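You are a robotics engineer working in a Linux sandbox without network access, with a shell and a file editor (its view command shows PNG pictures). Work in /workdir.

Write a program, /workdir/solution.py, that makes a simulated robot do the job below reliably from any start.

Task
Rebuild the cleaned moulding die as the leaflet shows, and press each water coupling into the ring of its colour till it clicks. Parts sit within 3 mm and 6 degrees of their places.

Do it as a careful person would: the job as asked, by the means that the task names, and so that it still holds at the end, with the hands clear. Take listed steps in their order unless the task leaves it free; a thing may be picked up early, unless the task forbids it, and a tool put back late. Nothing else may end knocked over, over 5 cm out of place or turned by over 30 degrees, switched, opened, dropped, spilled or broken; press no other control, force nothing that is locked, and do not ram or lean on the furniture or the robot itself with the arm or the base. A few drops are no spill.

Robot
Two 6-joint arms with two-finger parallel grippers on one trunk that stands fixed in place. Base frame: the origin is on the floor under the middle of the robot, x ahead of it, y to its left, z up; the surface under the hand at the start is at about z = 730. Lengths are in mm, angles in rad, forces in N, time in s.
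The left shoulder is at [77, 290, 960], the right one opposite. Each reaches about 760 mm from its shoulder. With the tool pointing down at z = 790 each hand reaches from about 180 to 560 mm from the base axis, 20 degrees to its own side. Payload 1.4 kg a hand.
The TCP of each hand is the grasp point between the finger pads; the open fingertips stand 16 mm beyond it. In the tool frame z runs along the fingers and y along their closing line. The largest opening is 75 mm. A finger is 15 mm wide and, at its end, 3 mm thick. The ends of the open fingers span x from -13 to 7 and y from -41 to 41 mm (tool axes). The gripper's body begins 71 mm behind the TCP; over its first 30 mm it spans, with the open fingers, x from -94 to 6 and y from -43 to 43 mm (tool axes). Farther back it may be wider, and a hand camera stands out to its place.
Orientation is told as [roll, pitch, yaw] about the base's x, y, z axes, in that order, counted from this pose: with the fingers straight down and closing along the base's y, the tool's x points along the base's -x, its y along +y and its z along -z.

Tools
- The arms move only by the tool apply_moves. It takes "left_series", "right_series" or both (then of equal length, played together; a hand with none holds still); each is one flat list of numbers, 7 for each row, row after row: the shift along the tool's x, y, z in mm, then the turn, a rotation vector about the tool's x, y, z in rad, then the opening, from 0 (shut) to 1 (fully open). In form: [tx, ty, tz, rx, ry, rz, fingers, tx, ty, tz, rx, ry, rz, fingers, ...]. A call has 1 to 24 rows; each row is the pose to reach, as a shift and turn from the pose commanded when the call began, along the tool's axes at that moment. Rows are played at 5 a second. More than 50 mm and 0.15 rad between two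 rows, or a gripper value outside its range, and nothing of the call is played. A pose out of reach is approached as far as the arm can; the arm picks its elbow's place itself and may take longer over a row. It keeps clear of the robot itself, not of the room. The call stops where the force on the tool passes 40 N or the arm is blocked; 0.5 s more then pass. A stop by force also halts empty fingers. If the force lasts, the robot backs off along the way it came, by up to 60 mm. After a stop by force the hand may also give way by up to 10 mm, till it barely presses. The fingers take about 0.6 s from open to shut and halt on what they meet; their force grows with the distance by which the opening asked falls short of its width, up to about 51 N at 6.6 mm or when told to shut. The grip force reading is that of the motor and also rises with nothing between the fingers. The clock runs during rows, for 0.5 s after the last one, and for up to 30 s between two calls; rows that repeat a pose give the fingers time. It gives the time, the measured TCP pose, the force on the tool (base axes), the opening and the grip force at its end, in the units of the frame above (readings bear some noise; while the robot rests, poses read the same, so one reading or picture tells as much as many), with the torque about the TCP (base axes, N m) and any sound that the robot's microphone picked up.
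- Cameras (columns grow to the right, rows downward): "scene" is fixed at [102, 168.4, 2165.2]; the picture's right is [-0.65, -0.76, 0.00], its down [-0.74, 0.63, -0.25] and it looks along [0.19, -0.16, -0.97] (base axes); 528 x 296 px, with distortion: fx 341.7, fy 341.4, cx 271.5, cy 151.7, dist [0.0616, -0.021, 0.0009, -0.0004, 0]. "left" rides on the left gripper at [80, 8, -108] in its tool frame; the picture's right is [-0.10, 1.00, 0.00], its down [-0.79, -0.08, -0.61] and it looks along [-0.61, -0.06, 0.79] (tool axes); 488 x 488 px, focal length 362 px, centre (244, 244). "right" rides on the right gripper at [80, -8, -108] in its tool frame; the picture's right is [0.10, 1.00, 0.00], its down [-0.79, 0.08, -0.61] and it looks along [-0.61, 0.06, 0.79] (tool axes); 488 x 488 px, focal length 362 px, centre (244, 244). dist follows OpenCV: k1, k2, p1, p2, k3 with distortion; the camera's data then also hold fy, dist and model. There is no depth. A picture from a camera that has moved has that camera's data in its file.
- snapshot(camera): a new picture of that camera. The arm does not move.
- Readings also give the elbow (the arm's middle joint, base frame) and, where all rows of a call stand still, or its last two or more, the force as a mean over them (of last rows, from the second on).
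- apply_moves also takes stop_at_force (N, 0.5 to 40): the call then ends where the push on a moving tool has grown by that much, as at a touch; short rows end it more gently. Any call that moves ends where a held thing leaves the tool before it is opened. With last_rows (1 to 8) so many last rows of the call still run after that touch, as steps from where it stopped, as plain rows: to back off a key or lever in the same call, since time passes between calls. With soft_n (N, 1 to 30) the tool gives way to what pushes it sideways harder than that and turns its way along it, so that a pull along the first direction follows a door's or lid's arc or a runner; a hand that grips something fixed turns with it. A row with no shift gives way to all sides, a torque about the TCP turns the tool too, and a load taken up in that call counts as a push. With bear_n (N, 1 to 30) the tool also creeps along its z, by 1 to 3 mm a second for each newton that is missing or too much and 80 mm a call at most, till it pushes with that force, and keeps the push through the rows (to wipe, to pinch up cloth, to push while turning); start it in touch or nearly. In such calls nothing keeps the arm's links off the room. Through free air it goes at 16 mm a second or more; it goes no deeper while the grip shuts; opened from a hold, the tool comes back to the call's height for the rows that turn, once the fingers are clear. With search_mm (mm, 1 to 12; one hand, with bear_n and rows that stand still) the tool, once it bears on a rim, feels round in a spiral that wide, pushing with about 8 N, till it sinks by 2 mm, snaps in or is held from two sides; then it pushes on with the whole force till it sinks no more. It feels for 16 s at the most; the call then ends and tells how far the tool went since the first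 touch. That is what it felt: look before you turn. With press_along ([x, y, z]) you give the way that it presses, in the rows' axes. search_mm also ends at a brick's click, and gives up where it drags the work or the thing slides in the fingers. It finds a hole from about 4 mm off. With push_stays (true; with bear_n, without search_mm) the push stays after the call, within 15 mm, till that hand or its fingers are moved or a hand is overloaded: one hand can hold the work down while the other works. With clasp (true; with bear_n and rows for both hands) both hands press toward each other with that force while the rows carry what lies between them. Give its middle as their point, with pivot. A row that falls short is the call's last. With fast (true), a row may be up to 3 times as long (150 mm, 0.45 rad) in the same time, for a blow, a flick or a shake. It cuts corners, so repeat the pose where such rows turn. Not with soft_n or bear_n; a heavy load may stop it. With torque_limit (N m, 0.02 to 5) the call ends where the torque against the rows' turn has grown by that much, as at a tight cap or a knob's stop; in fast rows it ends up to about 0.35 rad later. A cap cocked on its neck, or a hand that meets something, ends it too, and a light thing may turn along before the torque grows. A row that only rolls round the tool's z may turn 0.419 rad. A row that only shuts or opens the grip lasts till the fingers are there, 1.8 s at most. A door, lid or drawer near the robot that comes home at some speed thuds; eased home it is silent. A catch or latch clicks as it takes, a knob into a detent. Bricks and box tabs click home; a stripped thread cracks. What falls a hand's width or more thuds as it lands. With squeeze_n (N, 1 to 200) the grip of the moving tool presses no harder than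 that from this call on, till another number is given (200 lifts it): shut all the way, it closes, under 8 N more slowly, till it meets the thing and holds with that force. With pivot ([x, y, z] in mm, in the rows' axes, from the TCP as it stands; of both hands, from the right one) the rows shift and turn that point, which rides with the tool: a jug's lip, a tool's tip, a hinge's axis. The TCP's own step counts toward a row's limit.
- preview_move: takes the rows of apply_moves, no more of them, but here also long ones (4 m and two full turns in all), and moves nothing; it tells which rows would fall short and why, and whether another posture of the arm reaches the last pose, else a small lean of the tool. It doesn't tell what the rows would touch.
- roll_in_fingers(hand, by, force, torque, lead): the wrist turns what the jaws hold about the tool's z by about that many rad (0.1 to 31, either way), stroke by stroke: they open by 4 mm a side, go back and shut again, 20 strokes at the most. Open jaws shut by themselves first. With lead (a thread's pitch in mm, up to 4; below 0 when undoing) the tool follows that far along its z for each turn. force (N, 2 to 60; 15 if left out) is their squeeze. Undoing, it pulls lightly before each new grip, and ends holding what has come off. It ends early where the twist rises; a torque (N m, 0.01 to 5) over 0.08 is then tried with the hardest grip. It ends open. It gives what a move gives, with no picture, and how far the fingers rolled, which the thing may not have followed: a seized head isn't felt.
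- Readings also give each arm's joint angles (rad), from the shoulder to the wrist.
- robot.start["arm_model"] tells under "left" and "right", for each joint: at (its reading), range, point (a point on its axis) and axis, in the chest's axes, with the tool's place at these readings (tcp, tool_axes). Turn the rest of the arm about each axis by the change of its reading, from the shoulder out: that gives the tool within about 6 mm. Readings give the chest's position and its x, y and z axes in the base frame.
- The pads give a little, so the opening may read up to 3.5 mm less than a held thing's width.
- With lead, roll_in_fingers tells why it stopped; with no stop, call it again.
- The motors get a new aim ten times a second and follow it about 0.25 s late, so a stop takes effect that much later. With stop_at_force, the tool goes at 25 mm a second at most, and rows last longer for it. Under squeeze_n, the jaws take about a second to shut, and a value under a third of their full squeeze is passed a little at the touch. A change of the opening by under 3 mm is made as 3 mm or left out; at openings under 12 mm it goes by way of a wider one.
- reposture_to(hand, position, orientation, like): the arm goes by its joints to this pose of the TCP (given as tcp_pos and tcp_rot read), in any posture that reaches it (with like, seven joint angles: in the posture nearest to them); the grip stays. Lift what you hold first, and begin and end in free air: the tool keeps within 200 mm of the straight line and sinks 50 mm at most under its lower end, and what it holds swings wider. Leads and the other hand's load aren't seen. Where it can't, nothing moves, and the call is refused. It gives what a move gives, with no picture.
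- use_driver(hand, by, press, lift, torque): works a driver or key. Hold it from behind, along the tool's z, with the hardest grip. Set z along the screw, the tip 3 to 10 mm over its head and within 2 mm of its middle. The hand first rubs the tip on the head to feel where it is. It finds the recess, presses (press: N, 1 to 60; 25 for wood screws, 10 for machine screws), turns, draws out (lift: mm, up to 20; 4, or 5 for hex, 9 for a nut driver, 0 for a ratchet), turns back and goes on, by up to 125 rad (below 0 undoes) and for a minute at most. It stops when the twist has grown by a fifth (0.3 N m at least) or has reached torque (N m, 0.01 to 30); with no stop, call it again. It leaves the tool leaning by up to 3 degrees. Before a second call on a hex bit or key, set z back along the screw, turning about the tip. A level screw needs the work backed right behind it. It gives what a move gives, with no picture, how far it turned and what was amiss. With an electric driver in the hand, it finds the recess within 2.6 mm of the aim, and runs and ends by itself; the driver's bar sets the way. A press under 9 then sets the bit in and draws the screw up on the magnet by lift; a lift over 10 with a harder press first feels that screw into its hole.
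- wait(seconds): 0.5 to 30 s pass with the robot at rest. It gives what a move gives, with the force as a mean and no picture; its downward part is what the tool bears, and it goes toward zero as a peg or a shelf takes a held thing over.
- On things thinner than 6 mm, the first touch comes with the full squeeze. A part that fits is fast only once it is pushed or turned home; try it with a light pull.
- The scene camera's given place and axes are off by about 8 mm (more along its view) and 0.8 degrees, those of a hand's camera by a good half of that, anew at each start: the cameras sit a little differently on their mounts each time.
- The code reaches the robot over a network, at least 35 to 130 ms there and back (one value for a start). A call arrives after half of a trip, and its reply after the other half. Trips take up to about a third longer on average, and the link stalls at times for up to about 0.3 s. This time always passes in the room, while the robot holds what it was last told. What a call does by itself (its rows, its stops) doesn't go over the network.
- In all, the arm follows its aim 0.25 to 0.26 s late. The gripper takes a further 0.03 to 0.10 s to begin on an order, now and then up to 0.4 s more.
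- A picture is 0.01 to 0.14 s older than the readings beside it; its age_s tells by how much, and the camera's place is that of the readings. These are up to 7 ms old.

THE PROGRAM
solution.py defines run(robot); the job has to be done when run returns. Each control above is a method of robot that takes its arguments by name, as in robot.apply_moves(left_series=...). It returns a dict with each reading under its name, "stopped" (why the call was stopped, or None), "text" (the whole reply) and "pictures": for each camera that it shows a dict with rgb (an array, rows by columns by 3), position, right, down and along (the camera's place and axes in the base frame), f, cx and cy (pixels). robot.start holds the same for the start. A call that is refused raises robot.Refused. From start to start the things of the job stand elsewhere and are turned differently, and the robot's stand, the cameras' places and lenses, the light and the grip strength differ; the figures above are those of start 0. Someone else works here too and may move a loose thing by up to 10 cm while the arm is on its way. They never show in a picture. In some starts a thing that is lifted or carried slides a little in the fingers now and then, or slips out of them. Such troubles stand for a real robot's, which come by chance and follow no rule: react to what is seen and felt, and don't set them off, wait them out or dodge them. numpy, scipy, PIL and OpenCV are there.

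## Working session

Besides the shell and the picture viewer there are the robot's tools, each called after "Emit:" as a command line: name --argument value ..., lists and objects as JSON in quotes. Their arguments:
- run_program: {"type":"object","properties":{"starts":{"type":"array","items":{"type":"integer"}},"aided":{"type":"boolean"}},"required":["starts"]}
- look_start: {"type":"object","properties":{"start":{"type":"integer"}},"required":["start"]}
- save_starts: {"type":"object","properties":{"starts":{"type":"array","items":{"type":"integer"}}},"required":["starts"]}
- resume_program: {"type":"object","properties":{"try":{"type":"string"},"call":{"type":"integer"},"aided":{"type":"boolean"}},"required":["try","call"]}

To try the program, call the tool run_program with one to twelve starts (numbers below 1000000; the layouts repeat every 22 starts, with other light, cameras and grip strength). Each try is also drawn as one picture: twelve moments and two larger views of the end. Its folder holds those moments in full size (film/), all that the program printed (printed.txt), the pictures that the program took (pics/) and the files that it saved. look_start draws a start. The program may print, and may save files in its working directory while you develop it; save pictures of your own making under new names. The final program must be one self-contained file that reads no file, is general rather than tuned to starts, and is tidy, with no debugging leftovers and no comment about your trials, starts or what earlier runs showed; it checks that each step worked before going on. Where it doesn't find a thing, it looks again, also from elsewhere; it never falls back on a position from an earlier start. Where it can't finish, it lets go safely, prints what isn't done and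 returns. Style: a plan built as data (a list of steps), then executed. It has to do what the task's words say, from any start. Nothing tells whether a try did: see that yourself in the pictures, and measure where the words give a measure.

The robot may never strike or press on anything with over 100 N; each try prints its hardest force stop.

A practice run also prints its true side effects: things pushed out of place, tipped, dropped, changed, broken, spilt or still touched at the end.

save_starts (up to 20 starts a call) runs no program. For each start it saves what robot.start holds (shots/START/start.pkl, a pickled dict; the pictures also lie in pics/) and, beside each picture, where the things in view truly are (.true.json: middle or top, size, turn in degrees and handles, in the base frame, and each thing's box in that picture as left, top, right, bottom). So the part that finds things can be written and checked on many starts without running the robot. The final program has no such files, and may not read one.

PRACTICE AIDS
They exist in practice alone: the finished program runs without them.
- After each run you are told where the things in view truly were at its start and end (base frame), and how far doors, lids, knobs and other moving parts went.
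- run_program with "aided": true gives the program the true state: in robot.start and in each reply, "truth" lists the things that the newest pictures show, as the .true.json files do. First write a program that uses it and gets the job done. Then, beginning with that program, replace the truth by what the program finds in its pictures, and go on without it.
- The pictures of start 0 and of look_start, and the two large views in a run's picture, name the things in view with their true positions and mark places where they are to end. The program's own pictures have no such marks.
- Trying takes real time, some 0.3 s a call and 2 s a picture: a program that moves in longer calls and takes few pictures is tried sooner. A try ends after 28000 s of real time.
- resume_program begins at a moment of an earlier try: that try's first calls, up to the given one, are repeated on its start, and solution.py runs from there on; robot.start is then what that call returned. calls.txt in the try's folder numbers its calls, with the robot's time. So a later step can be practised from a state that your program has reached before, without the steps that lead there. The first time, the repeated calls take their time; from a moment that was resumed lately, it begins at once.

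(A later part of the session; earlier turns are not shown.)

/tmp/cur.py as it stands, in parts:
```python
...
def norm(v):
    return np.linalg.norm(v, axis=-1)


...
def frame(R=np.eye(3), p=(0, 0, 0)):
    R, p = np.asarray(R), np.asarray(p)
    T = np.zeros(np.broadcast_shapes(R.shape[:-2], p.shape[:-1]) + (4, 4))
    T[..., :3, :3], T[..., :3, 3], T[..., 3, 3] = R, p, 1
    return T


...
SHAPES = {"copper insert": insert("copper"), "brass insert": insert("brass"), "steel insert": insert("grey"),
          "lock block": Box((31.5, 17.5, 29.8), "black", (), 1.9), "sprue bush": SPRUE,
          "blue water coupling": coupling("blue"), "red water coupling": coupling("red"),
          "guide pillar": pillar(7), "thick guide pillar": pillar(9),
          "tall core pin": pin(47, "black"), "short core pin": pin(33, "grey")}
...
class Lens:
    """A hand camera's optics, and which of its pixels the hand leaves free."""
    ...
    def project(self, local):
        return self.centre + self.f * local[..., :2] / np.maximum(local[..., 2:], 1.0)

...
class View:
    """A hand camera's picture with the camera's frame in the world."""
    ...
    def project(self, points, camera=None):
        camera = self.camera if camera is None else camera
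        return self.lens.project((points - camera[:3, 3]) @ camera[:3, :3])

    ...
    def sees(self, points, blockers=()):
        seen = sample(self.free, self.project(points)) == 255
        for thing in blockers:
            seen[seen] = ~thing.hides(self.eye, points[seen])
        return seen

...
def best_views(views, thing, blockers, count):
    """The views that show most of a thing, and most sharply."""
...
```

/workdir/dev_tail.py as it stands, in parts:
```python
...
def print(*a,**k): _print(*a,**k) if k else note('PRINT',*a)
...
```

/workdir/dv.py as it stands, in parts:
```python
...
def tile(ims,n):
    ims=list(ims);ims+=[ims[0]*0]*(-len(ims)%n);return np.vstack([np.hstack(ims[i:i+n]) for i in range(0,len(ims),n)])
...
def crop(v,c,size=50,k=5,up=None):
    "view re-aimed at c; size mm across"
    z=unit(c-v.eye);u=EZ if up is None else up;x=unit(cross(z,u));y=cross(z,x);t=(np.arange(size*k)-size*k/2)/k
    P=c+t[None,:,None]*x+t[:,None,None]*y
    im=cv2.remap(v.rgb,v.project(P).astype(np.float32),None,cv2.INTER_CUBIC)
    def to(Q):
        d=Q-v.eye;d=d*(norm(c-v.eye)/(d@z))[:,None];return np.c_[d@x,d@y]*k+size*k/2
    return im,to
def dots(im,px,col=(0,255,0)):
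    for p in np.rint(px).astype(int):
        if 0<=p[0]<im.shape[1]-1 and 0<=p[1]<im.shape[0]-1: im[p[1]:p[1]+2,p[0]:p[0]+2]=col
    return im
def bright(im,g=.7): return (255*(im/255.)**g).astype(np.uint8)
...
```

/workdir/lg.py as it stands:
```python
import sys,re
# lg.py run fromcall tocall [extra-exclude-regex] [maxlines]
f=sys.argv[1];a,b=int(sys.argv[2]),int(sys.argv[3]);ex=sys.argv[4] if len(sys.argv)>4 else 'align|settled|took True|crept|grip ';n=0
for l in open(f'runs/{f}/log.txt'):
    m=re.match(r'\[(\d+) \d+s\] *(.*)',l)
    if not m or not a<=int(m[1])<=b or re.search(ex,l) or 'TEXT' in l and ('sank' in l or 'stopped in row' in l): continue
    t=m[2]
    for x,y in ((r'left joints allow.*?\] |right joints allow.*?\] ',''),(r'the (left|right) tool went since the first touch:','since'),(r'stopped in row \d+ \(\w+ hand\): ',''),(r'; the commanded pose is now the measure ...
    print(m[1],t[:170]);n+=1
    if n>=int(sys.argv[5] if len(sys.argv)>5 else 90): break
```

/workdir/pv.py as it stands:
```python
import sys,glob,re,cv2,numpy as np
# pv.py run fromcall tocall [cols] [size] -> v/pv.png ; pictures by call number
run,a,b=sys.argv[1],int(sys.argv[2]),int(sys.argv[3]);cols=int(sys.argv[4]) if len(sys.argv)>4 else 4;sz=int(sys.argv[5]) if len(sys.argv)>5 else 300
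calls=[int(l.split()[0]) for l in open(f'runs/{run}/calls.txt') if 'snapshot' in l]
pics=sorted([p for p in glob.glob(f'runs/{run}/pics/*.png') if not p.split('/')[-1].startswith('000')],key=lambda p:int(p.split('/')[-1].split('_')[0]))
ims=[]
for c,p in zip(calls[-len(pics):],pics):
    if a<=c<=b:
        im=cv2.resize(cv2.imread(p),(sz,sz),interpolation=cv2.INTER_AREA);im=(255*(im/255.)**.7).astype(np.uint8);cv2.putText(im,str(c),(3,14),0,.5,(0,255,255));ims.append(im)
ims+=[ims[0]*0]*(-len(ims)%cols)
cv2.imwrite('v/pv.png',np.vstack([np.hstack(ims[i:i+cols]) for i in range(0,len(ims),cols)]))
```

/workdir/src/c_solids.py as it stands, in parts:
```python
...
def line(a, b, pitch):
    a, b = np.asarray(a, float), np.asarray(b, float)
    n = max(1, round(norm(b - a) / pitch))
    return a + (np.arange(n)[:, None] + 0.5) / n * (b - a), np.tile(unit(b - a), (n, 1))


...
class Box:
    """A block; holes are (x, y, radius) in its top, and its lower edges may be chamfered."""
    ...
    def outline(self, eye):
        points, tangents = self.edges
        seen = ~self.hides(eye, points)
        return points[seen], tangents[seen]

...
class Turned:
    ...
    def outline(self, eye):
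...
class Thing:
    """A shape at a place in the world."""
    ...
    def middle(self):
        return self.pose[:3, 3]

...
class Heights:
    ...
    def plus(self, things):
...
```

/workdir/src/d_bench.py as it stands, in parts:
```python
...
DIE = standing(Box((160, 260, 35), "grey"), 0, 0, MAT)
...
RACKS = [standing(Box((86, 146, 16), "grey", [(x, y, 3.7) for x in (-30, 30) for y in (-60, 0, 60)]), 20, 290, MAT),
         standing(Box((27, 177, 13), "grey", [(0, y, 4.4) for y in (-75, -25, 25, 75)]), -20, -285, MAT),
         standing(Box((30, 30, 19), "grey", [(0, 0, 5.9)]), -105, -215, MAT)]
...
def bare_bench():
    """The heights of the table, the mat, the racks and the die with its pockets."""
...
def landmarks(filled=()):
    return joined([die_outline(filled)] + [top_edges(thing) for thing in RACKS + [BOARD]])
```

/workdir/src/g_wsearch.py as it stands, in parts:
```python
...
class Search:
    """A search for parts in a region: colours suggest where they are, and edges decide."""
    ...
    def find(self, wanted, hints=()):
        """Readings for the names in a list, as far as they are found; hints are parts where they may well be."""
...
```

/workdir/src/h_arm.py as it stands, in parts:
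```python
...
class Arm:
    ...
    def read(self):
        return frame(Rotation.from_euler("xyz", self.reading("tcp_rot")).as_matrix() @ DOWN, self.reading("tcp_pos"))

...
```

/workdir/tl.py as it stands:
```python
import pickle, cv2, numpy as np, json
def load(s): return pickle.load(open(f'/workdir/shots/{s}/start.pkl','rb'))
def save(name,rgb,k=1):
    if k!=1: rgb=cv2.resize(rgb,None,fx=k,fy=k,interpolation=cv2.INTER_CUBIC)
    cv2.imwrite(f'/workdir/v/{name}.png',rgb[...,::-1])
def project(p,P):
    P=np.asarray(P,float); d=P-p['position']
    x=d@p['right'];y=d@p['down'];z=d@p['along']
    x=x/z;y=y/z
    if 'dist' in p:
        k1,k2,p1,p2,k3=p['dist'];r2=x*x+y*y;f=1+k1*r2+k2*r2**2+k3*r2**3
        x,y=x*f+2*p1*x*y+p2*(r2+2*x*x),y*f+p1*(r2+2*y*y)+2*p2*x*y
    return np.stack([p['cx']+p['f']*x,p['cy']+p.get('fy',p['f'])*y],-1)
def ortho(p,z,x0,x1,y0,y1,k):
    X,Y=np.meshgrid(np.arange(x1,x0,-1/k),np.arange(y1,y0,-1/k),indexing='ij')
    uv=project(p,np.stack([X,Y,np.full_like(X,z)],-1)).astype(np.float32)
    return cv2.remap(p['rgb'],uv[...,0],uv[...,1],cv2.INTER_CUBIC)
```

```bash
cd /workdir; grep -h "LOST" runs/027_start*/log.txt | cut -c1-200 | head -60; for s in 22 24 25 26 30 31 33 34; do echo $s; cat runs/027_start$s/printed.txt | tail -3 | cut -c1-200; done
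```

```text
[203 293s]  LOST [('copper insert', [0.0, 61.0, 6.0], 24)]
[1085 1615s]  LOST [('blue water coupling', [-127.0, 153.0, -26.0], 90)]
[1915 2968s]  LOST [('thick guide pillar', [-35.0, -34.0, 17.0], 75)]
[2033 3144s]  LOST [('thick guide pillar', [-35.0, -34.0, 17.0], 75)]
[2156 3340s]  LOST [('thick guide pillar', [-35.0, -34.0, 17.0], 75)]
[903 1394s]  LOST []
[946 1469s]  LOST []
[1001 1561s]  LOST []
[1067 1662s]  LOST []
[1125 1760s]  LOST []
[1188 1872s]  LOST []
[1691 2621s]  LOST []
[1805 2805s]  LOST []
[1899 2977s]  LOST []
[1989 3128s]  LOST []
[2044 3228s]  LOST []
[2079 3299s]  LOST [('thick guide pillar', [-57.0, 53.0, 36.0], 0)]
[2196 3478s]  LOST []
[2290 3643s]  LOST []
[2753 4388s]  LOST [('thick guide pillar', [40.0, 23.0, 12.0], 93)]
[971 1566s]  LOST []
[1024 1656s]  LOST []
[1180 1892s]  LOST []
[1297 2077s]  LOST []
[1353 2208s]  LOST []
[1401 2322s]  LOST []
[1466 2459s]  LOST []
[269 388s]  LOST [('steel insert', [1.0, 0.0, 6.0], 24)]
[384 568s]  LOST [('steel insert', [1.0, 0.0, 6.0], 24)]
[503 765s]  LOST [('steel insert', [1.0, 0.0, 6.0], 24)]
[876 1336s]  LOST [('steel insert', [1.0, 0.0, 6.0], 24)]
[998 1530s]  LOST [('steel insert', [1.0, 0.0, 6.0], 24), ('short core pin', [51.0, -7.0, 6.0], 90)]
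[1107 1731s]  LOST [('steel insert', [1.0, 0.0, 6.0], 24), ('short core pin', [51.0, -7.0, 6.0], 90)]
[1409 2185s]  LOST [('steel insert', [1.0, 0.0, 6.0], 24), ('short core pin', [51.0, -7.0, 6.0], 90)]
[1470 2292s]  LOST [('steel insert', [1.0, 0.0, 6.0], 24), ('short core pin', [51.0, -7.0, 6.0], 90)]
[1592 2500s]  LOST [('steel insert', [1.0, 0.0, 6.0], 24), ('short core pin', [51.0, -7.0, 6.0], 90)]
[1713 2712s]  LOST [('steel insert', [1.0, 0.0, 6.0], 24)]
[1770 2821s]  LOST [('steel insert', [1.0, 0.0, 6.0], 24)]
[1824 2918s]  LOST [('steel insert', [1.0, 0.0, 6.0], 24)]
[1878 3010s]  LOST [('steel insert', [1.0, 0.0, 6.0], 24)]
[1933 3113s]  LOST [('steel insert', [1.0, 0.0, 6.0], 24)]
[1987 3202s]  LOST [('steel insert', [1.0, 0.0, 6.0], 24)]
[2041 3302s]  LOST [('steel insert', [1.0, 0.0, 6.0], 24)]
[2441 3882s]  LOST [('steel insert', [1.0, 0.0, 6.0], 24)]
[390 549s]  LOST [('short core pin', [-2.0, 311.0, -13.0], 90)]
[445 632s]  LOST [('short core pin', [-2.0, 311.0, -13.0], 90), ('short core pin', [1.0, -29.0, 16.0], 180)]
[505 727s]  LOST [('short core pin', [-2.0, 311.0, -13.0], 90)]
[579 851s]  LOST [('short core pin', [-2.0, 311.0, -13.0], 90)]
[789 1157s]  LOST [('short core pin', [-2.0, 311.0, -13.0], 90)]
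[906 1333s]  LOST [('short core pin', [-2.0, 311.0, -13.0], 90)]
[1016 1506s]  LOST []
[1205 1822s]  LOST [('short core pin', [-2.0, 311.0, -13.0], 90)]
[1355 2049s]  LOST [('short core pin', [-2.0, 311.0, -13.0], 90)]
[1406 2134s]  LOST [('short core pin', [-2.0, 311.0, -13.0], 90)]
[1464 2226s]  LOST [('short core pin', [-2.0, 311.0, -13.0], 90)]
[1523 2319s]  LOST [('short core pin', [-2.0, 311.0, -13.0], 90)]
[1580 2415s]  LOST [('short core pin', [-2.0, 311.0, -13.0], 90)]
[1732 2681s]  LOST []
[1844 2888s]  LOST [('short core pin', [-2.0, 311.0, -13.0], 90)]
[1945 3062s]  LOST [('short core pin', [-2.0, 311.0, -13.0], 90)]
22
++++++++++++++++++[18]+ real 2842 cpu 483 MB 565
24
+++++++++++++++[15]++++ real 3337 cpu 524 MB 392
25
++++++++++++++++++++ real 4382 cpu 890 MB 577
26
TimeoutError: LIMIT

++++++++[8][9] real 4517 cpu 1696 MB 577
30
TimeoutError: LIMIT

+[1]++[4]++ real 4500 cpu 677 MB 374
31
+++++[5]++++++++++++++ real 3767 cpu 755 MB 365
33
+++++[5]++++++++++++++ real 3533 cpu 660 MB 569
34
TimeoutError: LIMIT

+[1]++[4][5]+[7][8]+ real 4501 cpu 763 MB 387
```

```bash
cd /workdir; cat t20.py; cat evald.py; python3 pv.py 027_start30 236 268 5 300; python3 lg.py 027_start24 852 910; python3 lg.py 027_start26 925 975
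```

```text
exec(open('dv.py').read());exec(open('recs.py').read())
ims=[]
for r in recs(['runs/025*']):
    if r['tag']!='hand': continue
    sh=SHAPES[r['name']];v=r['view'];held=r['prior']
    if r["share"]>.5: continue
    across=unit(cross(EY,held[:3,3]-v.eye))
    sl=steps(-7,7,.7)[:,None];ax=held[:3,2];near,far=two_fits(Thing(sh,held),v,[],[(about(EY,steps(-.3,.3,.05)),sl*across)]+[(np.eye(3)[None],sl*d) for d in (across,ax,cross(EY,ax))],[.6,.4,.6,.005,.012,.005])
    tr=apply(inv(r['tool']),np.array(r['t']['centre'])-r['die']) if r['t'] else np.zeros(3)
    print(r['dir'][-7:],r['pic'],r['name'][:9],f"near {near[1]:.2f}",(near[0][:3,3]-tr).round(1),f"far {far[1]:.2f}",(far[0][:3,3]-tr).round(1),np.degrees(difference(far[0],held)[4]).round(1),'axis.view',round(float(unit(held[:3,3]-v.eye)@held[:3,2]),2))
    im,to=crop(v,held[:3,3],70,3,EX);im=bright(im);dots(im,to(Thing(sh,near[0]).outline(v.eye)[0][::2]));dots(im,to(Thing(sh,far[0]).outline(v.eye)[0][::2]),(255,0,0));cv2.putText(im,r['dir'][-2:]+' '+str(r['pic']),(2,12),0,.45,(255,255,0));ims.append(im)
save('t',tile(ims[:30],6))
exec(open('dv.py').read())
WANT={"copper insert":1,"brass insert":1,"steel insert":1,"lock block":2,"sprue bush":1,"blue water coupling":2,"red water coupling":2,"guide pillar":3,"thick guide pillar":1,"tall core pin":3,"short core pin":3}
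def err(a,b):
    if isinstance(a.shape,Turned): ang=np.arccos(np.clip(a.pose[:3,2]@b.pose[:3,2],-1,1))
    else: ang=min(norm(turn_of(a.pose[:3,:3]@np.diag(d)@b.pose[:3,:3].T)) for d in ([1,1,1],[-1,-1,1]))
    return norm(a.middle-b.middle),np.degrees(ang)
if __name__=='__main__':
 for s in map(int,sys.argv[1:]):
    S,V=survey(s);T=truth(s);t=time.time();Q=Search(V,[DIE]+RACKS+furniture(s),bare_bench().plus(furniture(s)),[-230,-540],[250,540]);F=Q.find([k for k,n in WANT.items() for _ in range(n)]);o=[]
    for f in F:
        m=[x for x in T if x.name==f.name and norm(x.middle-f.middle)<12];d=f'{f.name[:11]}@{f.middle.round(0)} m{f.merit:.2f}'
        if not m: o+=['NEW '+d]*int(f.merit<.66)
        else:
            e=err(f,m[0]);T.remove(m[0])
            if e[0]>2 or e[1]>4: o.append(f'OFF {e[0]:.1f}mm {e[1]:.0f}deg '+d)
            elif f.merit<.66: o.append('weak '+d)
    o+=[f'MISS {x.name} {x.middle.round(0)}' for x in T]
    rej=[r for r in sorted(Q.rivals,key=lambda r:-r.merit) if not any(norm(r.middle-f.middle)<15 for f in F)]
    print(s,len(F),f'{time.time()-t:.0f}s','best false',[(r.name[:9],r.middle.round(0).tolist(),round(float(r.merit),2)) for r in rej[:1]],*['\n    '+x for x in o],flush=True)
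    pickle.dump([(f.name,f.pose) for f in F],open(f'cache/found{s}.pkl','wb'))
852 fit see 0.70 d [0.1 0.1 -0.3] at [-53.9 0.1 -2.8] ERR [0.1 0.1 0.2] tilt 0/0
852 RESULT True
852 STEP 12 blueC 58 60 real 952
852 TAKE blueC [126.4 -217.3 -26.3] up0.04 right risk 3.39 lean +0.43 roll +0.13 w17+9 held [4 0 10] -> [-125 150 -26.6] 0
857 fit see 0.63 d [0.6 -0.3 -0.2] at [127.1 -217.7 -26.5] 
875 INJECT
875 PRINT right arm: the held thing left the tool
876 TEXT apply_moves None | heard: thud
902 SEARCHED blueC [-67.7 -87.4 89.9] new [] missing ['blueC']
903 LOST []
903 TAKE blueC [116 -263.3 -26.4] up0.03 right risk 3.40 lean +0.16 roll +0.13 w17+9 held [4.3 0 11] -> [-125 90 -26.6] 0
908 fit see 0.13 d [-1.4 7.9 0] at [114.6 -255.4 -26.3] 
931 INJECT
931 PRINT left arm: the held thing left the tool
933 TEXT apply_moves None | heard: thud
970 SEARCHED tallP [-87.4 65.9 83.6] new [] missing ['tallP']
971 LOST []
971 TAKE tallP [-49.5 411.5 -11.5] up1.00 left risk 0.76 lean +0.26 roll +0.00 w12+9 held [0.6 0 13.7] -> [12 -60.2 22.5] 1
975 fit see 0.92 d [0.4 -1.1 -0.3] at [-49.1 410.4 -11.8] ERR [0.4 -0.5 0.2] tilt 0/0
```

View /workdir/v/pv.png

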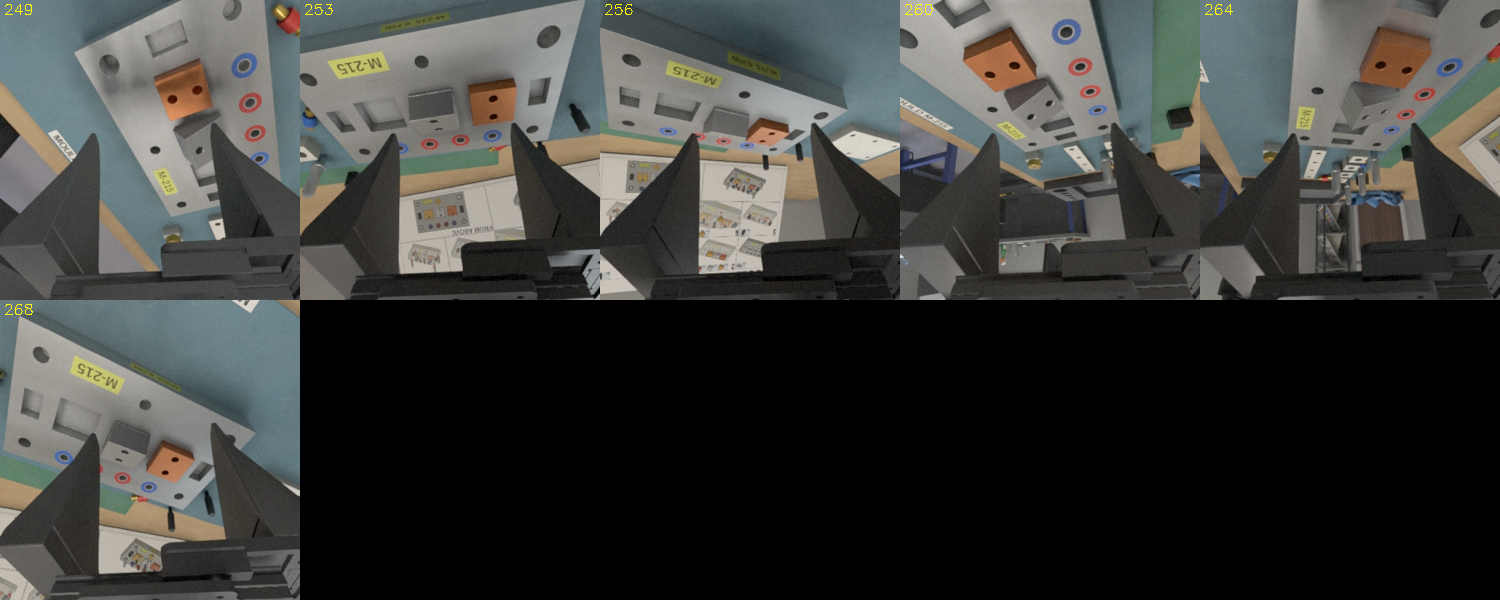

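```bash
cd /workdir; cat > ep.py <<'E'
exec(open('dv.py').read())
def episode(path):
    E=pickle.load(open(path,'rb'));V=[]
    for d in E['views']:
        lens=Lens(dict(f=d['f'],cx=244,cy=244,rgb=np.zeros((488,488,3))));lens.gain=d['gain']
        V.append(View(cv2.imdecode(d['png'],1),lens,d['camera'],cv2.imdecode(d['free'],0)))
    E['V']=V;E['F']=[Thing(Box(z,'any'),p,n) for n,p,z in E['furn']]
    for k in('parts','hints','found'): E[k]=[Thing(SHAPES[n],p,n) for n,p,z in E[k]]
    E['known']=[DIE]+RACKS+E['F']+E['parts'];E['ground']=bare_bench().plus(E['F']).plus(E['parts'])
    call=int(path.split('ep')[-1][:-4])
    T=[dict(t,p=np.array(t['centre'])-E['die']) for t in E['truth'].values() if t['name'] in E['wanted'] and t['call']>call-60]
    T=[t for t in T if all(norm(t['p']-p.middle)>6 for p in E['parts'])]
    last=max([t['call'] for t in T],default=0)
    E['T']=[t for t in T if t['call']>call-(22 if len(V)<12 else 200)]
    return E
def replay(E):
    Q=Search(E['V'],E['known'],E['ground'],E['low'],E['high']);return Q,Q.find(E['wanted'],E['hints'])
def short(p): return f"{p.name[:9]}@{p.middle.round(0).astype(int).tolist()} t{np.degrees(np.arccos(np.clip(p.pose[2,2],-1,1))):.0f} m{p.merit:.2f}"
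def show(E,c,things=(),size=90,n=8,k=2.4):
    th=Thing(SHAPES['sprue bush'],frame(p=c));ims=[]
    for v in best_views(E['V'],th,[],n):
        im,to=crop(v,np.array(c,float),size,k);im=bright(im)
        for t,col in zip(things,[(0,255,0),(255,0,0),(255,255,0)]): dots(im,to(t.outline(v.eye)[0][::2]),col)
        ims.append(im)
    return ims+[ims[0]*0]*(n-len(ims))
E
cat > t23.py <<'E'
exec(open('ep.py').read())
for p in sorted(_g.glob('runs/027_start*/ep*.pkl'),key=lambda p:(p[:16],int(p.split('ep')[-1][:-4]))):
    E=pickle.load(open(p,'rb'))
    if len(E['wanted'])>10: continue
    call=int(p.split('ep')[-1][:-4])
    P=[q[:3,3] for n,q,z in E['parts']]
    T=[dict(t,p=np.array(t['centre'])-E['die']) for t in E['truth'].values() if t['name'] in E['wanted'] and t['call']>call-(22 if len(E['views'])<12 else 110)]
    T=[t for t in T if all(norm(t['p']-q)>6 for q in P)]
    o=[]
    for n,q,z in E['found']:
        m=[t for t in T if t['name']==n and norm(t['p']-q[:3,3])<4]
        tl_=np.degrees(np.arccos(np.clip(q[2,2],-1,1)))
        if not m or abs(m[0]['tilt']-tl_)>6: o.append(f"BAD {n[:9]}{q[:3,3].round().tolist()}t{tl_:.0f}")
        if m: T=[t for t in T if t is not m[0]] if abs(m[0]['tilt']-tl_)<=6 else T
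    o+=[f"MISS {t['name'][:9]}{t['p'].tolist()}t{t['tilt']}" for t in T]
    if o: print(p[14:-4],len(E['views']),*o)
E
ulimit -v 2500000; export OMP_NUM_THREADS=1; python3 t23.py | sed 's/\.0//g' | cut -c1-190
```

```text
22/ep202 6 MISS copper in[0, 61, 6]t24
22/ep1551 7 BAD red water[64, -63, 19]t0
22/ep2032 29 MISS thick gui[-35, -34, 17]t75
22/ep2155 30 MISS thick gui[-35, -34, 17]t75
25/ep1308 9 BAD lock bloc[2, -108, 2]t94 MISS lock bloc[1, -108, 1]t0
25/ep1699 6 BAD red water[58, -20, 8]t0
25/ep1757 6 BAD red water[57, -37, 8]t90
25/ep1850 6 BAD red water[58, -20, 9]t0
25/ep1901 6 BAD red water[58, -20, 9]t0
25/ep1959 6 BAD red water[58, -20, 8]t0
25/ep2018 6 BAD red water[58, -20, 8]t0
25/ep2268 9 BAD blue wate[-56, -77, 8]t90
25/ep2752 0 MISS thick gui[109, -145, 1]t0
30/ep268 6 MISS steel ins[1, 0, 6]t24
30/ep383 30 MISS steel ins[1, 0, 6]t24
30/ep502 30 MISS steel ins[1, 0, 6]t24
30/ep875 8 MISS steel ins[1, 0, 6]t24
30/ep997 8 MISS steel ins[1, 0, 6]t24 MISS short cor[51, -7, 6]t90
30/ep1106 7 MISS steel ins[1, 0, 6]t24 MISS short cor[51, -7, 6]t90
30/ep1408 6 MISS steel ins[1, 0, 6]t24 MISS short cor[51, -7, 6]t90
30/ep1469 9 MISS steel ins[1, 0, 6]t24 MISS short cor[51, -7, 6]t90
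30/ep1591 30 MISS steel ins[1, 0, 6]t24 MISS short cor[51, -7, 6]t90
30/ep1712 30 MISS steel ins[1, 0, 6]t24
30/ep1769 9 MISS steel ins[1, 0, 6]t24
30/ep1823 9 MISS steel ins[1, 0, 6]t24
30/ep1877 9 MISS steel ins[1, 0, 6]t24
30/ep1932 9 MISS steel ins[1, 0, 6]t24
30/ep1986 9 MISS steel ins[1, 0, 6]t24
30/ep2040 9 MISS steel ins[1, 0, 6]t24
30/ep2440 9 MISS steel ins[1, 0, 6]t24
31/ep389 8 MISS short cor[-2, 311, -13]t90
31/ep444 7 MISS short cor[-2, 311, -13]t90 MISS short cor[1, -29, 16]t180
31/ep504 7 MISS short cor[-2, 311, -13]t90
31/ep578 9 MISS short cor[-2, 311, -13]t90
31/ep788 30 MISS short cor[-2, 311, -13]t90
31/ep905 30 MISS short cor[-2, 311, -13]t90
31/ep1015 8 MISS short cor[-2, 311, -13]t90
31/ep1204 7 MISS short cor[-2, 311, -13]t90
31/ep1354 6 MISS short cor[-2, 311, -13]t90
31/ep1405 6 MISS short cor[-2, 311, -13]t90
31/ep1463 8 MISS short cor[-2, 311, -13]t90
31/ep1522 7 MISS short cor[-2, 311, -13]t90
31/ep1579 7 MISS short cor[-2, 311, -13]t90
31/ep1731 9 BAD blue wate[60, 79, 9]t89 MISS short cor[-2, 311, -13]t90
31/ep1843 7 BAD red water[-113, 58, -26]t91 MISS short cor[-2, 311, -13]t90
31/ep1944 6 BAD red water[46, 34, 9]t89 MISS short cor[-2, 311, -13]t90
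31/ep2071 6 BAD red water[58, 20, 7]t0 MISS short cor[-2, 311, -13]t90
31/ep2427 9 MISS short cor[-2, 311, -13]t90
31/ep2688 9 MISS short cor[-2, 311, -13]t90
33/ep468 9 MISS short cor[8, 50, 20]t90
33/ep592 30 MISS short cor[8, 50, 20]t90
33/ep715 30 MISS short cor[8, 50, 20]t90
33/ep792 9 MISS short cor[8, 50, 20]t90
33/ep1027 9 MISS short cor[5, 45, 20]t90
33/ep1089 9 MISS short cor[5, 45, 20]t90
33/ep1536 6 BAD red water[-110, -68, -27]t90 MISS short cor[5, 45, 20]t90
33/ep1920 8 MISS short cor[5, 45, 20]t90
33/ep2173 8 MISS short cor[5, 45, 20]t90
33/ep2315 9 MISS short cor[5, 45, 20]t90
33/ep2379 9 MISS short cor[5, 45, 20]t90
33/ep2487 9 BAD short cor[4, 32, 23]t63 MISS short cor[5, 45, 20]t90
34/ep254 6 MISS steel ins[1, 0, 6]t24
34/ep370 30 MISS steel ins[1, 0, 6]t24
34/ep489 30 MISS steel ins[1, 0, 6]t24
34/ep599 7 MISS steel ins[1, 0, 6]t24 MISS short cor[0, 125, 6]t91
34/ep653 6 MISS steel ins[1, 0, 6]t24 MISS short cor[0, 125, 6]t91 MISS short cor[7, -111, -2]t122
34/ep825 30 BAD red water[127, -360, -26]t89 BAD blue wate[9, -294, -27]t90 MISS steel ins[1, 0, 6]t24 MISS short cor[0, 125, 6]t91 MISS short cor[7, -111, -2]t122
34/ep945 30 MISS steel ins[1, 0, 6]t24 MISS short cor[0, 125, 6]t91 MISS short cor[7, -111, -2]t122
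34/ep1064 30 MISS steel ins[1, 0, 6]t24 MISS short cor[0, 125, 6]t91 MISS short cor[7, -111, -2]t122
34/ep1183 30 MISS steel ins[1, 0, 6]t24 MISS short cor[0, 125, 6]t91 MISS short cor[7, -111, -2]t122
34/ep1859 6 MISS steel ins[1, 0, 6]t24 MISS short cor[0, 125, 6]t91 MISS short cor[5, -111, -2]t119
34/ep2159 6 MISS steel ins[1, 0, 6]t24 MISS short cor[4, -111, -2]t118 MISS tall core[227, 136, -37]t90
34/ep2799 9 MISS steel ins[0, 0, 6]t24 MISS short cor[2, -111, -3]t116 MISS tall core[227, 136, -37]t90
34/ep2871 7 MISS steel ins[0, 0, 6]t24 MISS short cor[2, -111, -3]t116 MISS tall core[227, 136, -37]t90 MISS tall core[21, 0, 23]t24
34/ep2993 30 MISS steel ins[0, 0, 6]t24 MISS short cor[2, -111, -3]t116 MISS tall core[21, 0, 23]t24
34/ep3109 30 MISS steel ins[0, 0, 6]t24 MISS short cor[2, -111, -3]t116 MISS tall core[21, 0, 23]t24
34/ep3225 30 MISS steel ins[0, 0, 6]t24 MISS short cor[2, -111, -3]t116 MISS tall core[21, 0, 23]t24
34/ep3339 30 MISS steel ins[0, 0, 6]t24 MISS short cor[2, -111, -3]t116 MISS tall core[21, 0, 23]t24
34/ep3514 9 BAD red water[127, -361, -26]t93 MISS steel ins[0, 0, 6]t24 MISS short cor[2, -111, -3]t116 MISS tall core[21, 0, 23]t24 MISS short cor[7, 169, -29]t90
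```

```bash
cd /workdir; cat > t24.py <<'E'
import re,glob
for f in sorted(glob.glob('runs/02[2-7]*/log.txt')):
    L=[re.match(r'\[(\d+) (\d+)s\] *(.*)',l) for l in open(f)];L=[(int(m[1]),int(m[2]),m[3]) for m in L if m]
    for i,(c,t,x) in enumerate(L):
        if x.startswith('TAKE'): tk=x
        if x.startswith('took True'): c0,t0=c,t
        if x.startswith('TEXT') and 'left the tool' in x or 'hand is empty' in x:
            s=next((y for _,_,y in L[i:] if y.startswith('SEARCHED')),'')
            nm=re.match(r'TAKE (\D+) (\[.*?\])',tk);m=re.match(r'SEARCHED \D+ (\[.*?\]) new (\[.*\]) missing',s)
            print(f[5:16],c,f'+{c-c0}c {t-t0}s',nm[1][:10],nm[2],'at',m and m[1],'->',m and re.sub(r"'[a-z ]+', ",'',m[2])[:50])
E
python3 t24.py | sed -E 's/\.[0-9]([] ,])/\1/g'
```

```text
024_start0/ 178 +5c 5s copper ins [-99 209 -20] at [-80 194 41] -> [([-98, 208, -19], 1, 0.9)]
024_start0/ 316 +5c 5s brass inse [113 297 -19] at [128 295 63] -> [([112, 297, -20], 1, 0.8)]
024_start1/ 183 +5c 6s copper ins [111 259 -19] at [10 214 77] -> [([38, 201, -10], 0.83, 0.68), ([-5, 196.3
024_start1/ 657 +5c 6s tall core  [-16 390 -11] at [46 254 64] -> []
024_start1/ 744 +6c 9s tall core  [-124 147 -29] at [-149 -87 63] -> [([-149, -113, -28], -0.02, 0.75)]
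024_start1/ 811 +12c 21s tall core  [-149 -113 -28] at [-146 93 4] -> [([-150, 119, -28], -0, 0.76)]
024_start5/ 628 +5c 5s tall core  [126 125 -11] at [125 127 63] -> [([122, 127, -11], 1, 0.78)]
024_start7/ 664 +6c 9s short core [-126 150 -28] at [-79 27 60] -> [([-89, 42, -29], 0, 0.61)]
025_start0/ 695 +6c 6s guide pill [118 -114 1] at [117 -112 70] -> [([113, -116, 1], 1, 0.87)]
026_start28 1308 +5c 4s guide pill [110 -47 1] at [113 -46 80] -> [([110, -46, 1], 1, 0.93)]
026_start29 880 +5c 6s lock block [-126 28 -20] at [-92 -102 68] -> [([-169, -133, -19], 0.02, 0.66)]
026_start35 1074 +6c 10s blue water [87 -258 -26] at [-124 -31 21] -> [([-127, -20, -26], -0.01, 0.66)]
027_start24 780 +5c 7s sprue bush [-105 -214 -17] at [-60 -119 35] -> [([-71, -157, -19], 1, 0.64)]
027_start24 971 +5c 6s blue water [116 -263 -26] at [46 -194 53] -> [([96, -234, -26], -0.02, 0.66)]
027_start25 266 +2c 2s steel inse [-72 351 -19] at [-59 350 3] -> [([-69, 351, -20], 1, 0.68)]
027_start25 354 +5c 5s brass inse [20 416 -19] at [27 416 48] -> [([18, 416, -19], 1, 0.68)]
027_start25 444 +5c 5s brass inse [-125 91 -20] at [-123 91 58] -> [([-128, 85, -20], 1, 0.91)]
027_start25 2450 +5c 5s guide pill [21 -266 1] at [22 -265 73] -> [([18, -266, 1], 1, 0.86)]
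027_start26 263 +2c 2s steel inse [-129 146 -19] at [-119 143 1] -> [([-126, 145, -19], 1, 0.74)]
027_start26 488 +5c 6s short core [-97 415 -18] at [-53 373 55] -> [([-75, 398, -18], 1, 0.84)]
027_start26 876 +5c 6s tall core  [-50 418 -11] at [-21 379 58] -> [([-49, 411, -11], 1, 0.68)]
027_start26 1322 +6c 11s lock block [-104 -290 -20] at [-121 -39 7] -> [([-118, -41, -25], -0.02, 0.71)]
027_start26 1428 +9c 16s lock block [-118 -41 -25] at [-122 -29 -11] -> [([-120, -26, -25], 0.05, 0.75)]
027_start30 840 +5c 6s short core [-19 -210 -17] at [-42 -160 73] -> [([-35, -177, -18], 1, 0.82)]
027_start31 358 +5c 7s short core [-108 413 -18] at [20 262 60] -> []
027_start31 1378 +5c 8s sprue bush [-46 -183 -21] at [-118 -62 75] -> [([-120, -71, -23], 0.43, 0.86)]
```

```bash
cd /workdir; cat > t25.py <<'E'
exec(open('ep.py').read())
ims=[]
for p,c in [('22/ep1914',[-35,-34,17]),('31/ep389',[-2,311,-13]),('33/ep468',[8,50,20]),('30/ep997',[51,-7,6]),('34/ep653',[0,120,6]),('24/ep2078',[-57,53,36]),('22/ep1084',[-127,153,-26])]:
    E=episode(f'runs/027_start{p}.pkl');ims+=show(E,c,size=90,n=7,k=2.2);print(p,len(E['V']))
save('t',tile(ims,7))
E
ulimit -v 2500000; export OMP_NUM_THREADS=1; python3 t25.py
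```

```text
Traceback (most recent call last):
  File "/workdir/t25.py", line 4, in <module>
    E=episode(f'runs/027_start{p}.pkl');ims+=show(E,c,size=90,n=7,k=2.2);print(p,len(E['V']))
                                             ~~~~^^^^^^^^^^^^^^^^^^^^^^^
  File "<string>", line 25, in show
IndexError: list index out of range
```

View /workdir/v/t.png

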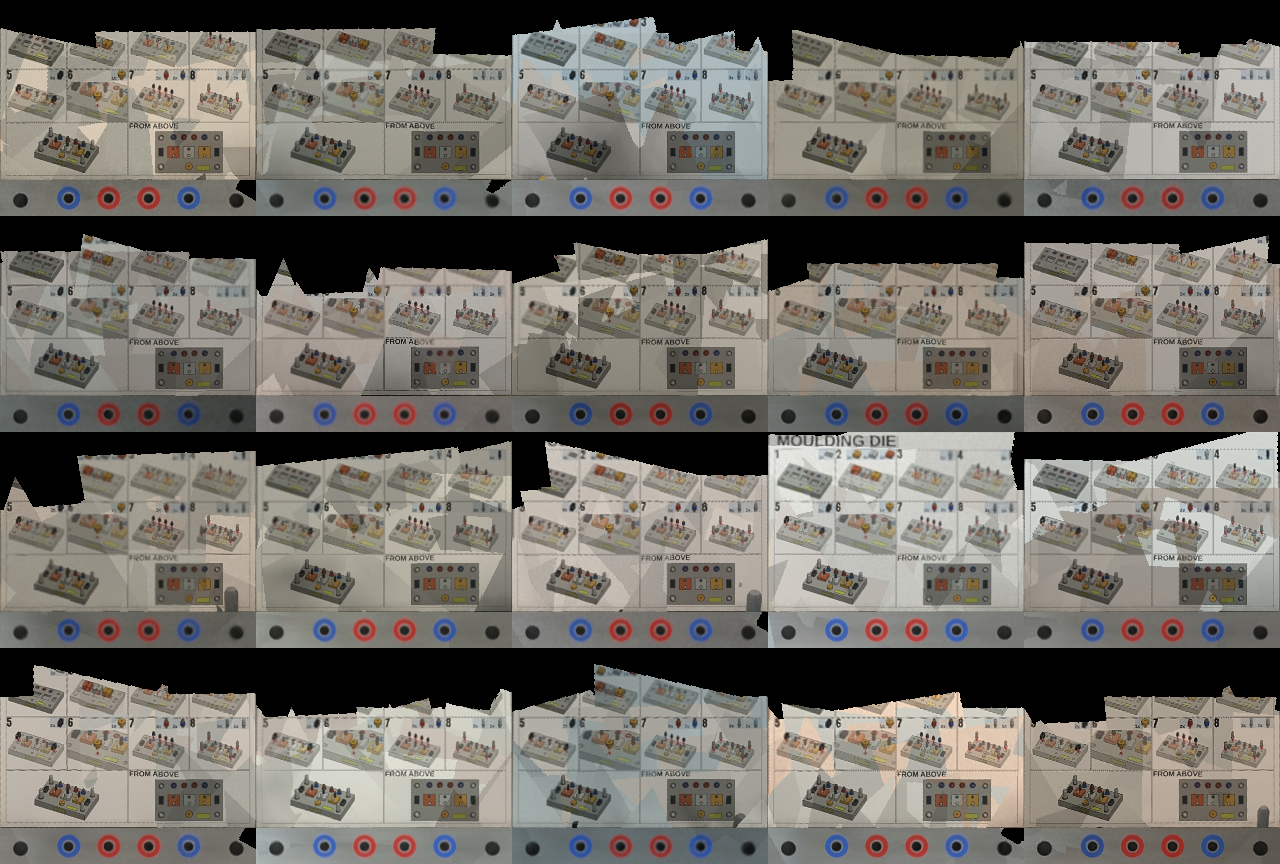

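```bash
cd /workdir; python3 lg.py 027_start22 1885 1925 'align|crept' 30; python3 lg.py 027_start25 2726 2760 'align|crept' 30; python3 - <<'E'
import pickle,glob,collections
print(collections.Counter(len(pickle.load(open(p,'rb'))['views']) for p in glob.glob('runs/027*/ep*.pkl')))
E
```

```text
1885 fit see 0.80 d [-0.4 0 -0.7] at [55.6 -108 15.3] ERR [0.2 0.4 -0.7] tilt 0/0
1885 RESULT True
1885 STEP 18 thick pillar -56 108 real 2363
1885 TAKE thick pillar [79.3 -159.1 1] up1.00 right risk 0.70 lean -0.00 roll +0.00 w20+9 held [0.5 0 10.5] -> [-56 108 16] 1
1890 fit see 0.77 d [0 0.3 0.2] at [79.2 -158.8 1.2] ERR [-0.2 0.3 0.2] tilt 0/0
1894 settled [-0.9 -0.4 -0.2] calls 4
1904 grip 0 gap 19.1 N 50.9 miss [0.7 0.1 1.1]
1904 took True
1910 INJECT
1910 PRINT right arm: the held thing left the tool
1912 grip 30 gap 29.9 N 0.1 miss [-0.1 -0.1 -0.6]
1914 NO ROUTE [-161.1 26.5 127.7]
1914 NO ROUTE [-96.3 -85.9 127.7]
1914 NO ROUTE [-83 76.1 107.5]
1914 NO ROUTE [-13.6 -59.4 96.5]
1914 NO ROUTE [-151.2 122.6 127.7]
1914 NO ROUTE [-168.1 -89.6 106]
1914 SEARCHED thick pillar [-67 8.5 114.4] new [] missing ['thick pillar']
1915 LOST [('thick pillar', [-35, -34, 17], 75)]
1915 NO MOVE []
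2726 fit see 0.83 d [0 -0.2 -0.6] at [56 -108.2 15.4] ERR [-0.1 0.1 -0.6] tilt 0/0
2726 RESULT True
2726 STEP 18 thick pillar -56 108 real 3560
2726 TAKE thick pillar [109.4 -145 1] up1.00 right risk 0.71 lean -0.00 roll +0.00 w20+9 held [0.5 0 10.5] -> [-56 108 16] 1
2731 fit see 0.85 d [-0.2 -0.1 0] at [109.2 -145.1 1] ERR [0.1 0.2 0] tilt 0/0
2733 settled [-0.4 0.2 -0.9] calls 2
2743 grip 0 gap 19 N 49.6 miss [-0.2 0.1 0.2]
2743 took True
2748 INJECT
2748 PRINT right arm: the held thing left the tool
2750 grip 30 gap 29.9 N 0 miss [0.1 -0.2 -0.1]
2751 TEXT apply_moves None | right hand out of reach, approached as far as the arm can: row 9 (row 9: joint 4 at its end (1 is at the shoulder); short by 6 mm and 0 rad) right
2752 NO ROUTE [-59.6 119 99.7]
2752 NO ROUTE [-1.3 -46 140.8]
2752 NO ROUTE [-66.9 11.1 168.4]
2752 NO ROUTE [-24.8 89.3 86.9]
2752 NO ROUTE [-92.2 -9.8 99.7]
2752 NO ROUTE [36.9 -25.5 103.8]
2752 SEARCHED thick pillar [12.6 48.3 103.1] new [] missing ['thick pillar']
2753 LOST [('thick pillar', [40, 23, 12], 93)]
2753 NO MOVE []
Counter({6: 50, 9: 38, 30: 26, 7: 17, 8: 9, 38: 8, 0: 4, 29: 1})
```

```bash
cd /workdir; sed -i "s#22/ep1914#22/ep2032#; s#('24/ep2078',\[-57,53,36\]),##; s#,('22/ep1084',\[-127,153,-26\])##" t25.py; ulimit -v 2500000; export OMP_NUM_THREADS=1; python3 t25.py
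```

```text
22/ep2032 29
31/ep389 8
33/ep468 9
30/ep997 8
34/ep653 6
```

View /workdir/v/t.png

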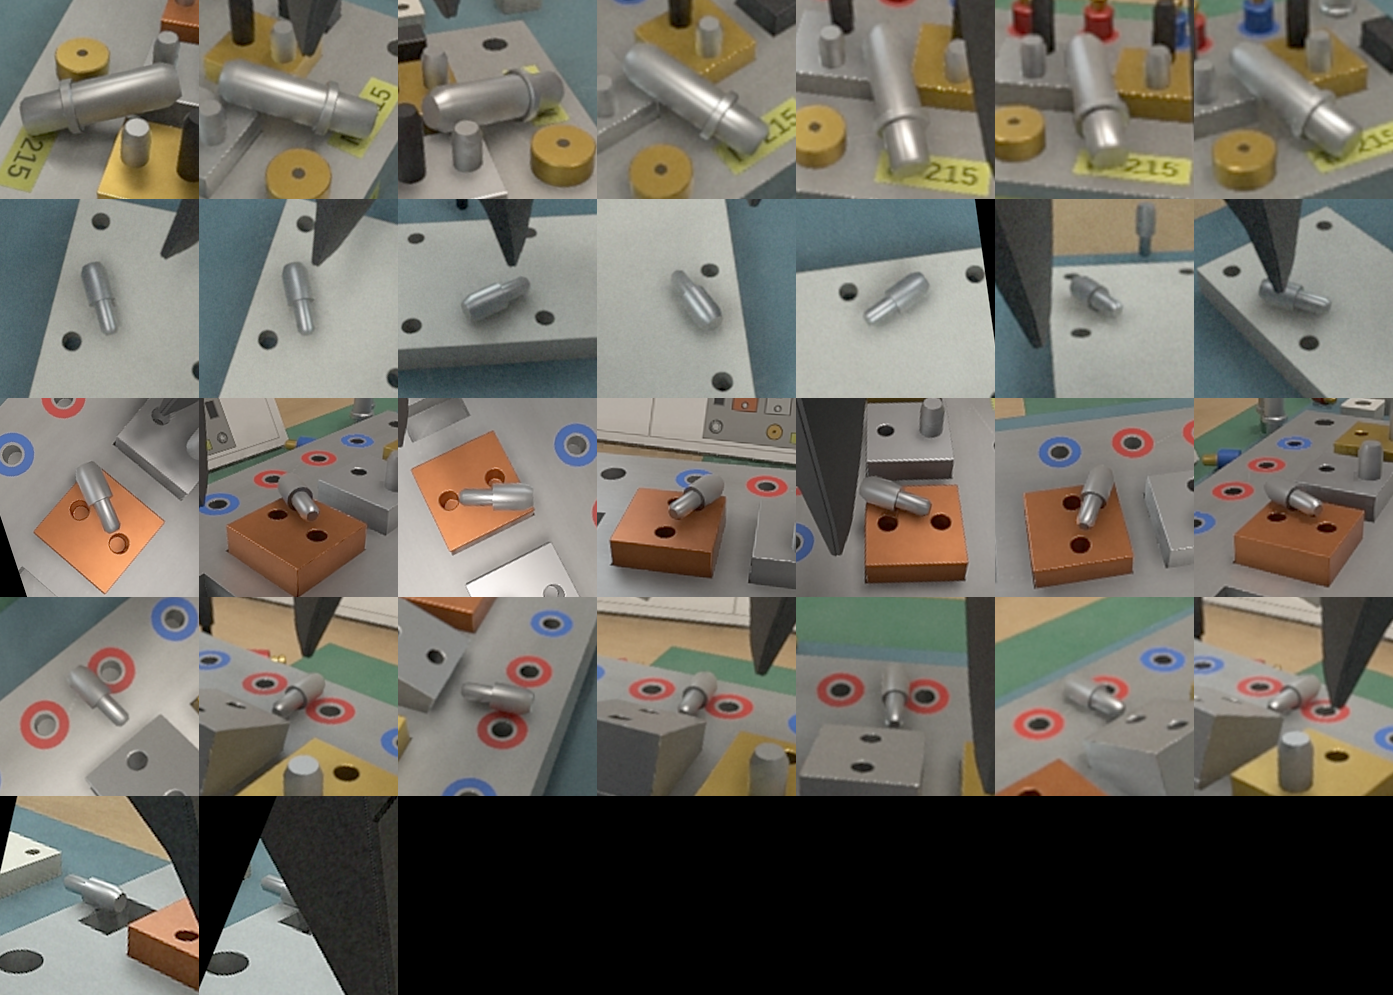

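```bash
cd /workdir; cat src/a_geom.py | head -110; cat > t26.py <<'E'
exec(open('ep.py').read())
def grain(view,known):
    "doubled-angle edge field without the known edges"
    tone=view.logarithm.astype(np.float32).mean(-1)*.01
    g=cv2.Sobel(tone,cv2.CV_32F,1,0)/8+1j*cv2.Sobel(tone,cv2.CV_32F,0,1)/8
    m=np.abs(g);field=(g*g/(m*m+1.5**2)).astype(np.complex64)
    mask=np.zeros(view.lens.size,np.uint8)
    for P,T in [landmarks()]+[t.outline(view.eye) for t in known]:
        s=view.sees(P,known)
        for a,b in zip(view.project(P[s]-2.5*T[s]),view.project(P[s]+2.5*T[s])): cv2.line(mask,np.rint(a).astype(int),np.rint(b).astype(int),1,4)
    return field*(mask==0)*(view.free>0)
ims=[]
for p,c in [('22/ep2032',[-35,-34,17]),('31/ep389',[-2,311,-13]),('33/ep468',[8,50,20]),('30/ep997',[51,-7,6])]:
    E=episode(f'runs/027_start{p}.pkl')
    for v in best_views(E['V'],Thing(SHAPES['sprue bush'],frame(p=c)),[],2):
        t=time.time();f=grain(v,E['known']);print(round(time.time()-t,2),end=' ')
        hsv=np.dstack([np.angle(f)/np.pi*90%180,np.full(f.shape,255),np.abs(f)*255]).astype(np.uint8)
        ims+=[bright(v.rgb)[:360,60:428],cv2.cvtColor(hsv,cv2.COLOR_HSV2RGB)[:360,60:428]]
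save('t',tile(ims,4))
E
ulimit -v 2500000; export OMP_NUM_THREADS=1; python3 t26.py
```

```text
import contextlib
import functools
import itertools
import re
from collections import Counter
from dataclasses import dataclass

import cv2
import numpy as np
from scipy.optimize import least_squares
from scipy.spatial.transform import Rotation

# ----------------------------------------------------------------- geometry
# Frames are 4 x 4 matrices; most helpers also take stacks of them.

EX, EY, EZ = np.eye(3)
DOWN = np.diag([-1.0, 1.0, -1.0])


def norm(v):
    return np.linalg.norm(v, axis=-1)


def unit(v):
    v = np.asarray(v, float)
    return v / np.maximum(norm(v), 1e-12)[..., None]


def cross(a, b):
    a, b = np.asarray(a), np.asarray(b)
    return a[..., [1, 2, 0]] * b[..., [2, 0, 1]] - a[..., [2, 0, 1]] * b[..., [1, 2, 0]]


def wrap(angle, period=2 * np.pi):
    return (angle + period / 2) % period - period / 2


def turn(w):
    """Rotation matrix of a rotation vector."""
    w = np.asarray(w, float)
    if w.ndim == 1:
        return cv2.Rodrigues(w)[0]
    return Rotation.from_rotvec(w.reshape(-1, 3)).as_matrix().reshape(w.shape + (3,))


def about(axis, angle):
    return turn(np.asarray(angle, float)[..., None] * axis)


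def turn_of(R):
    """Rotation vector of a rotation matrix."""
    return Rotation.from_matrix(R).as_rotvec()


def frame(R=np.eye(3), p=(0, 0, 0)):
    R, p = np.asarray(R), np.asarray(p)
    T = np.zeros(np.broadcast_shapes(R.shape[:-2], p.shape[:-1]) + (4, 4))
    T[..., :3, :3], T[..., :3, 3], T[..., 3, 3] = R, p, 1
    return T


def inv(T):
    R = np.swapaxes(T[..., :3, :3], -1, -2)
    return frame(R, -(R @ T[..., :3, 3:])[..., 0])


def apply(T, points):
    """Points given in T's axes, in outer axes."""
    points = np.asarray(points, float)
    offset = T[..., :3, 3] if T.ndim == 2 or points.ndim == 1 else T[..., None, :3, 3]
    return points @ np.swapaxes(T[..., :3, :3], -1, -2) + offset


def nudged(T, x):
    """T shifted by x[:3] and turned by x[3:] about its own origin, both in outer axes."""
    return frame(turn(x[..., 3:6]) @ T[..., :3, :3], T[..., :3, 3] + x[..., :3])


def shifted(T, d):
    return frame(T[..., :3, :3], T[..., :3, 3] + d)


def difference(A, B):
    """The nudge that takes B to A."""
    spin = turn_of(A[..., :3, :3] @ np.swapaxes(B[..., :3, :3], -1, -2))
    return np.concatenate([A[..., :3, 3] - B[..., :3, 3], spin], -1)


def nearest_rotation(M):
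    u, _, v = np.linalg.svd(M)
    return u @ v


def swing(a, b):
    """The least rotation that takes direction a to direction b."""
    axis = cross(a, b)
    return about(unit(axis) if norm(axis) > 1e-9 else unit(cross(a, [0.3, 0.9, 0.1])), np.arctan2(norm(axis), a @ b))


def tool_axes(heading, lean=0.0, roll=0.0):
    """Fingers down, the camera looking along heading; lean swings the fingertips forward."""
    return about(EZ, heading) @ about(-EY, lean) @ about(EX, roll) @ DOWN


def combinations(*ranges):
    """Every combination of the values, as one flat array for each range."""
    return [a.ravel() for a in np.meshgrid(*ranges, indexing="ij")]
0.08 0.08 0.06 0.06 0.06 0.06 0.06 0.07 
```

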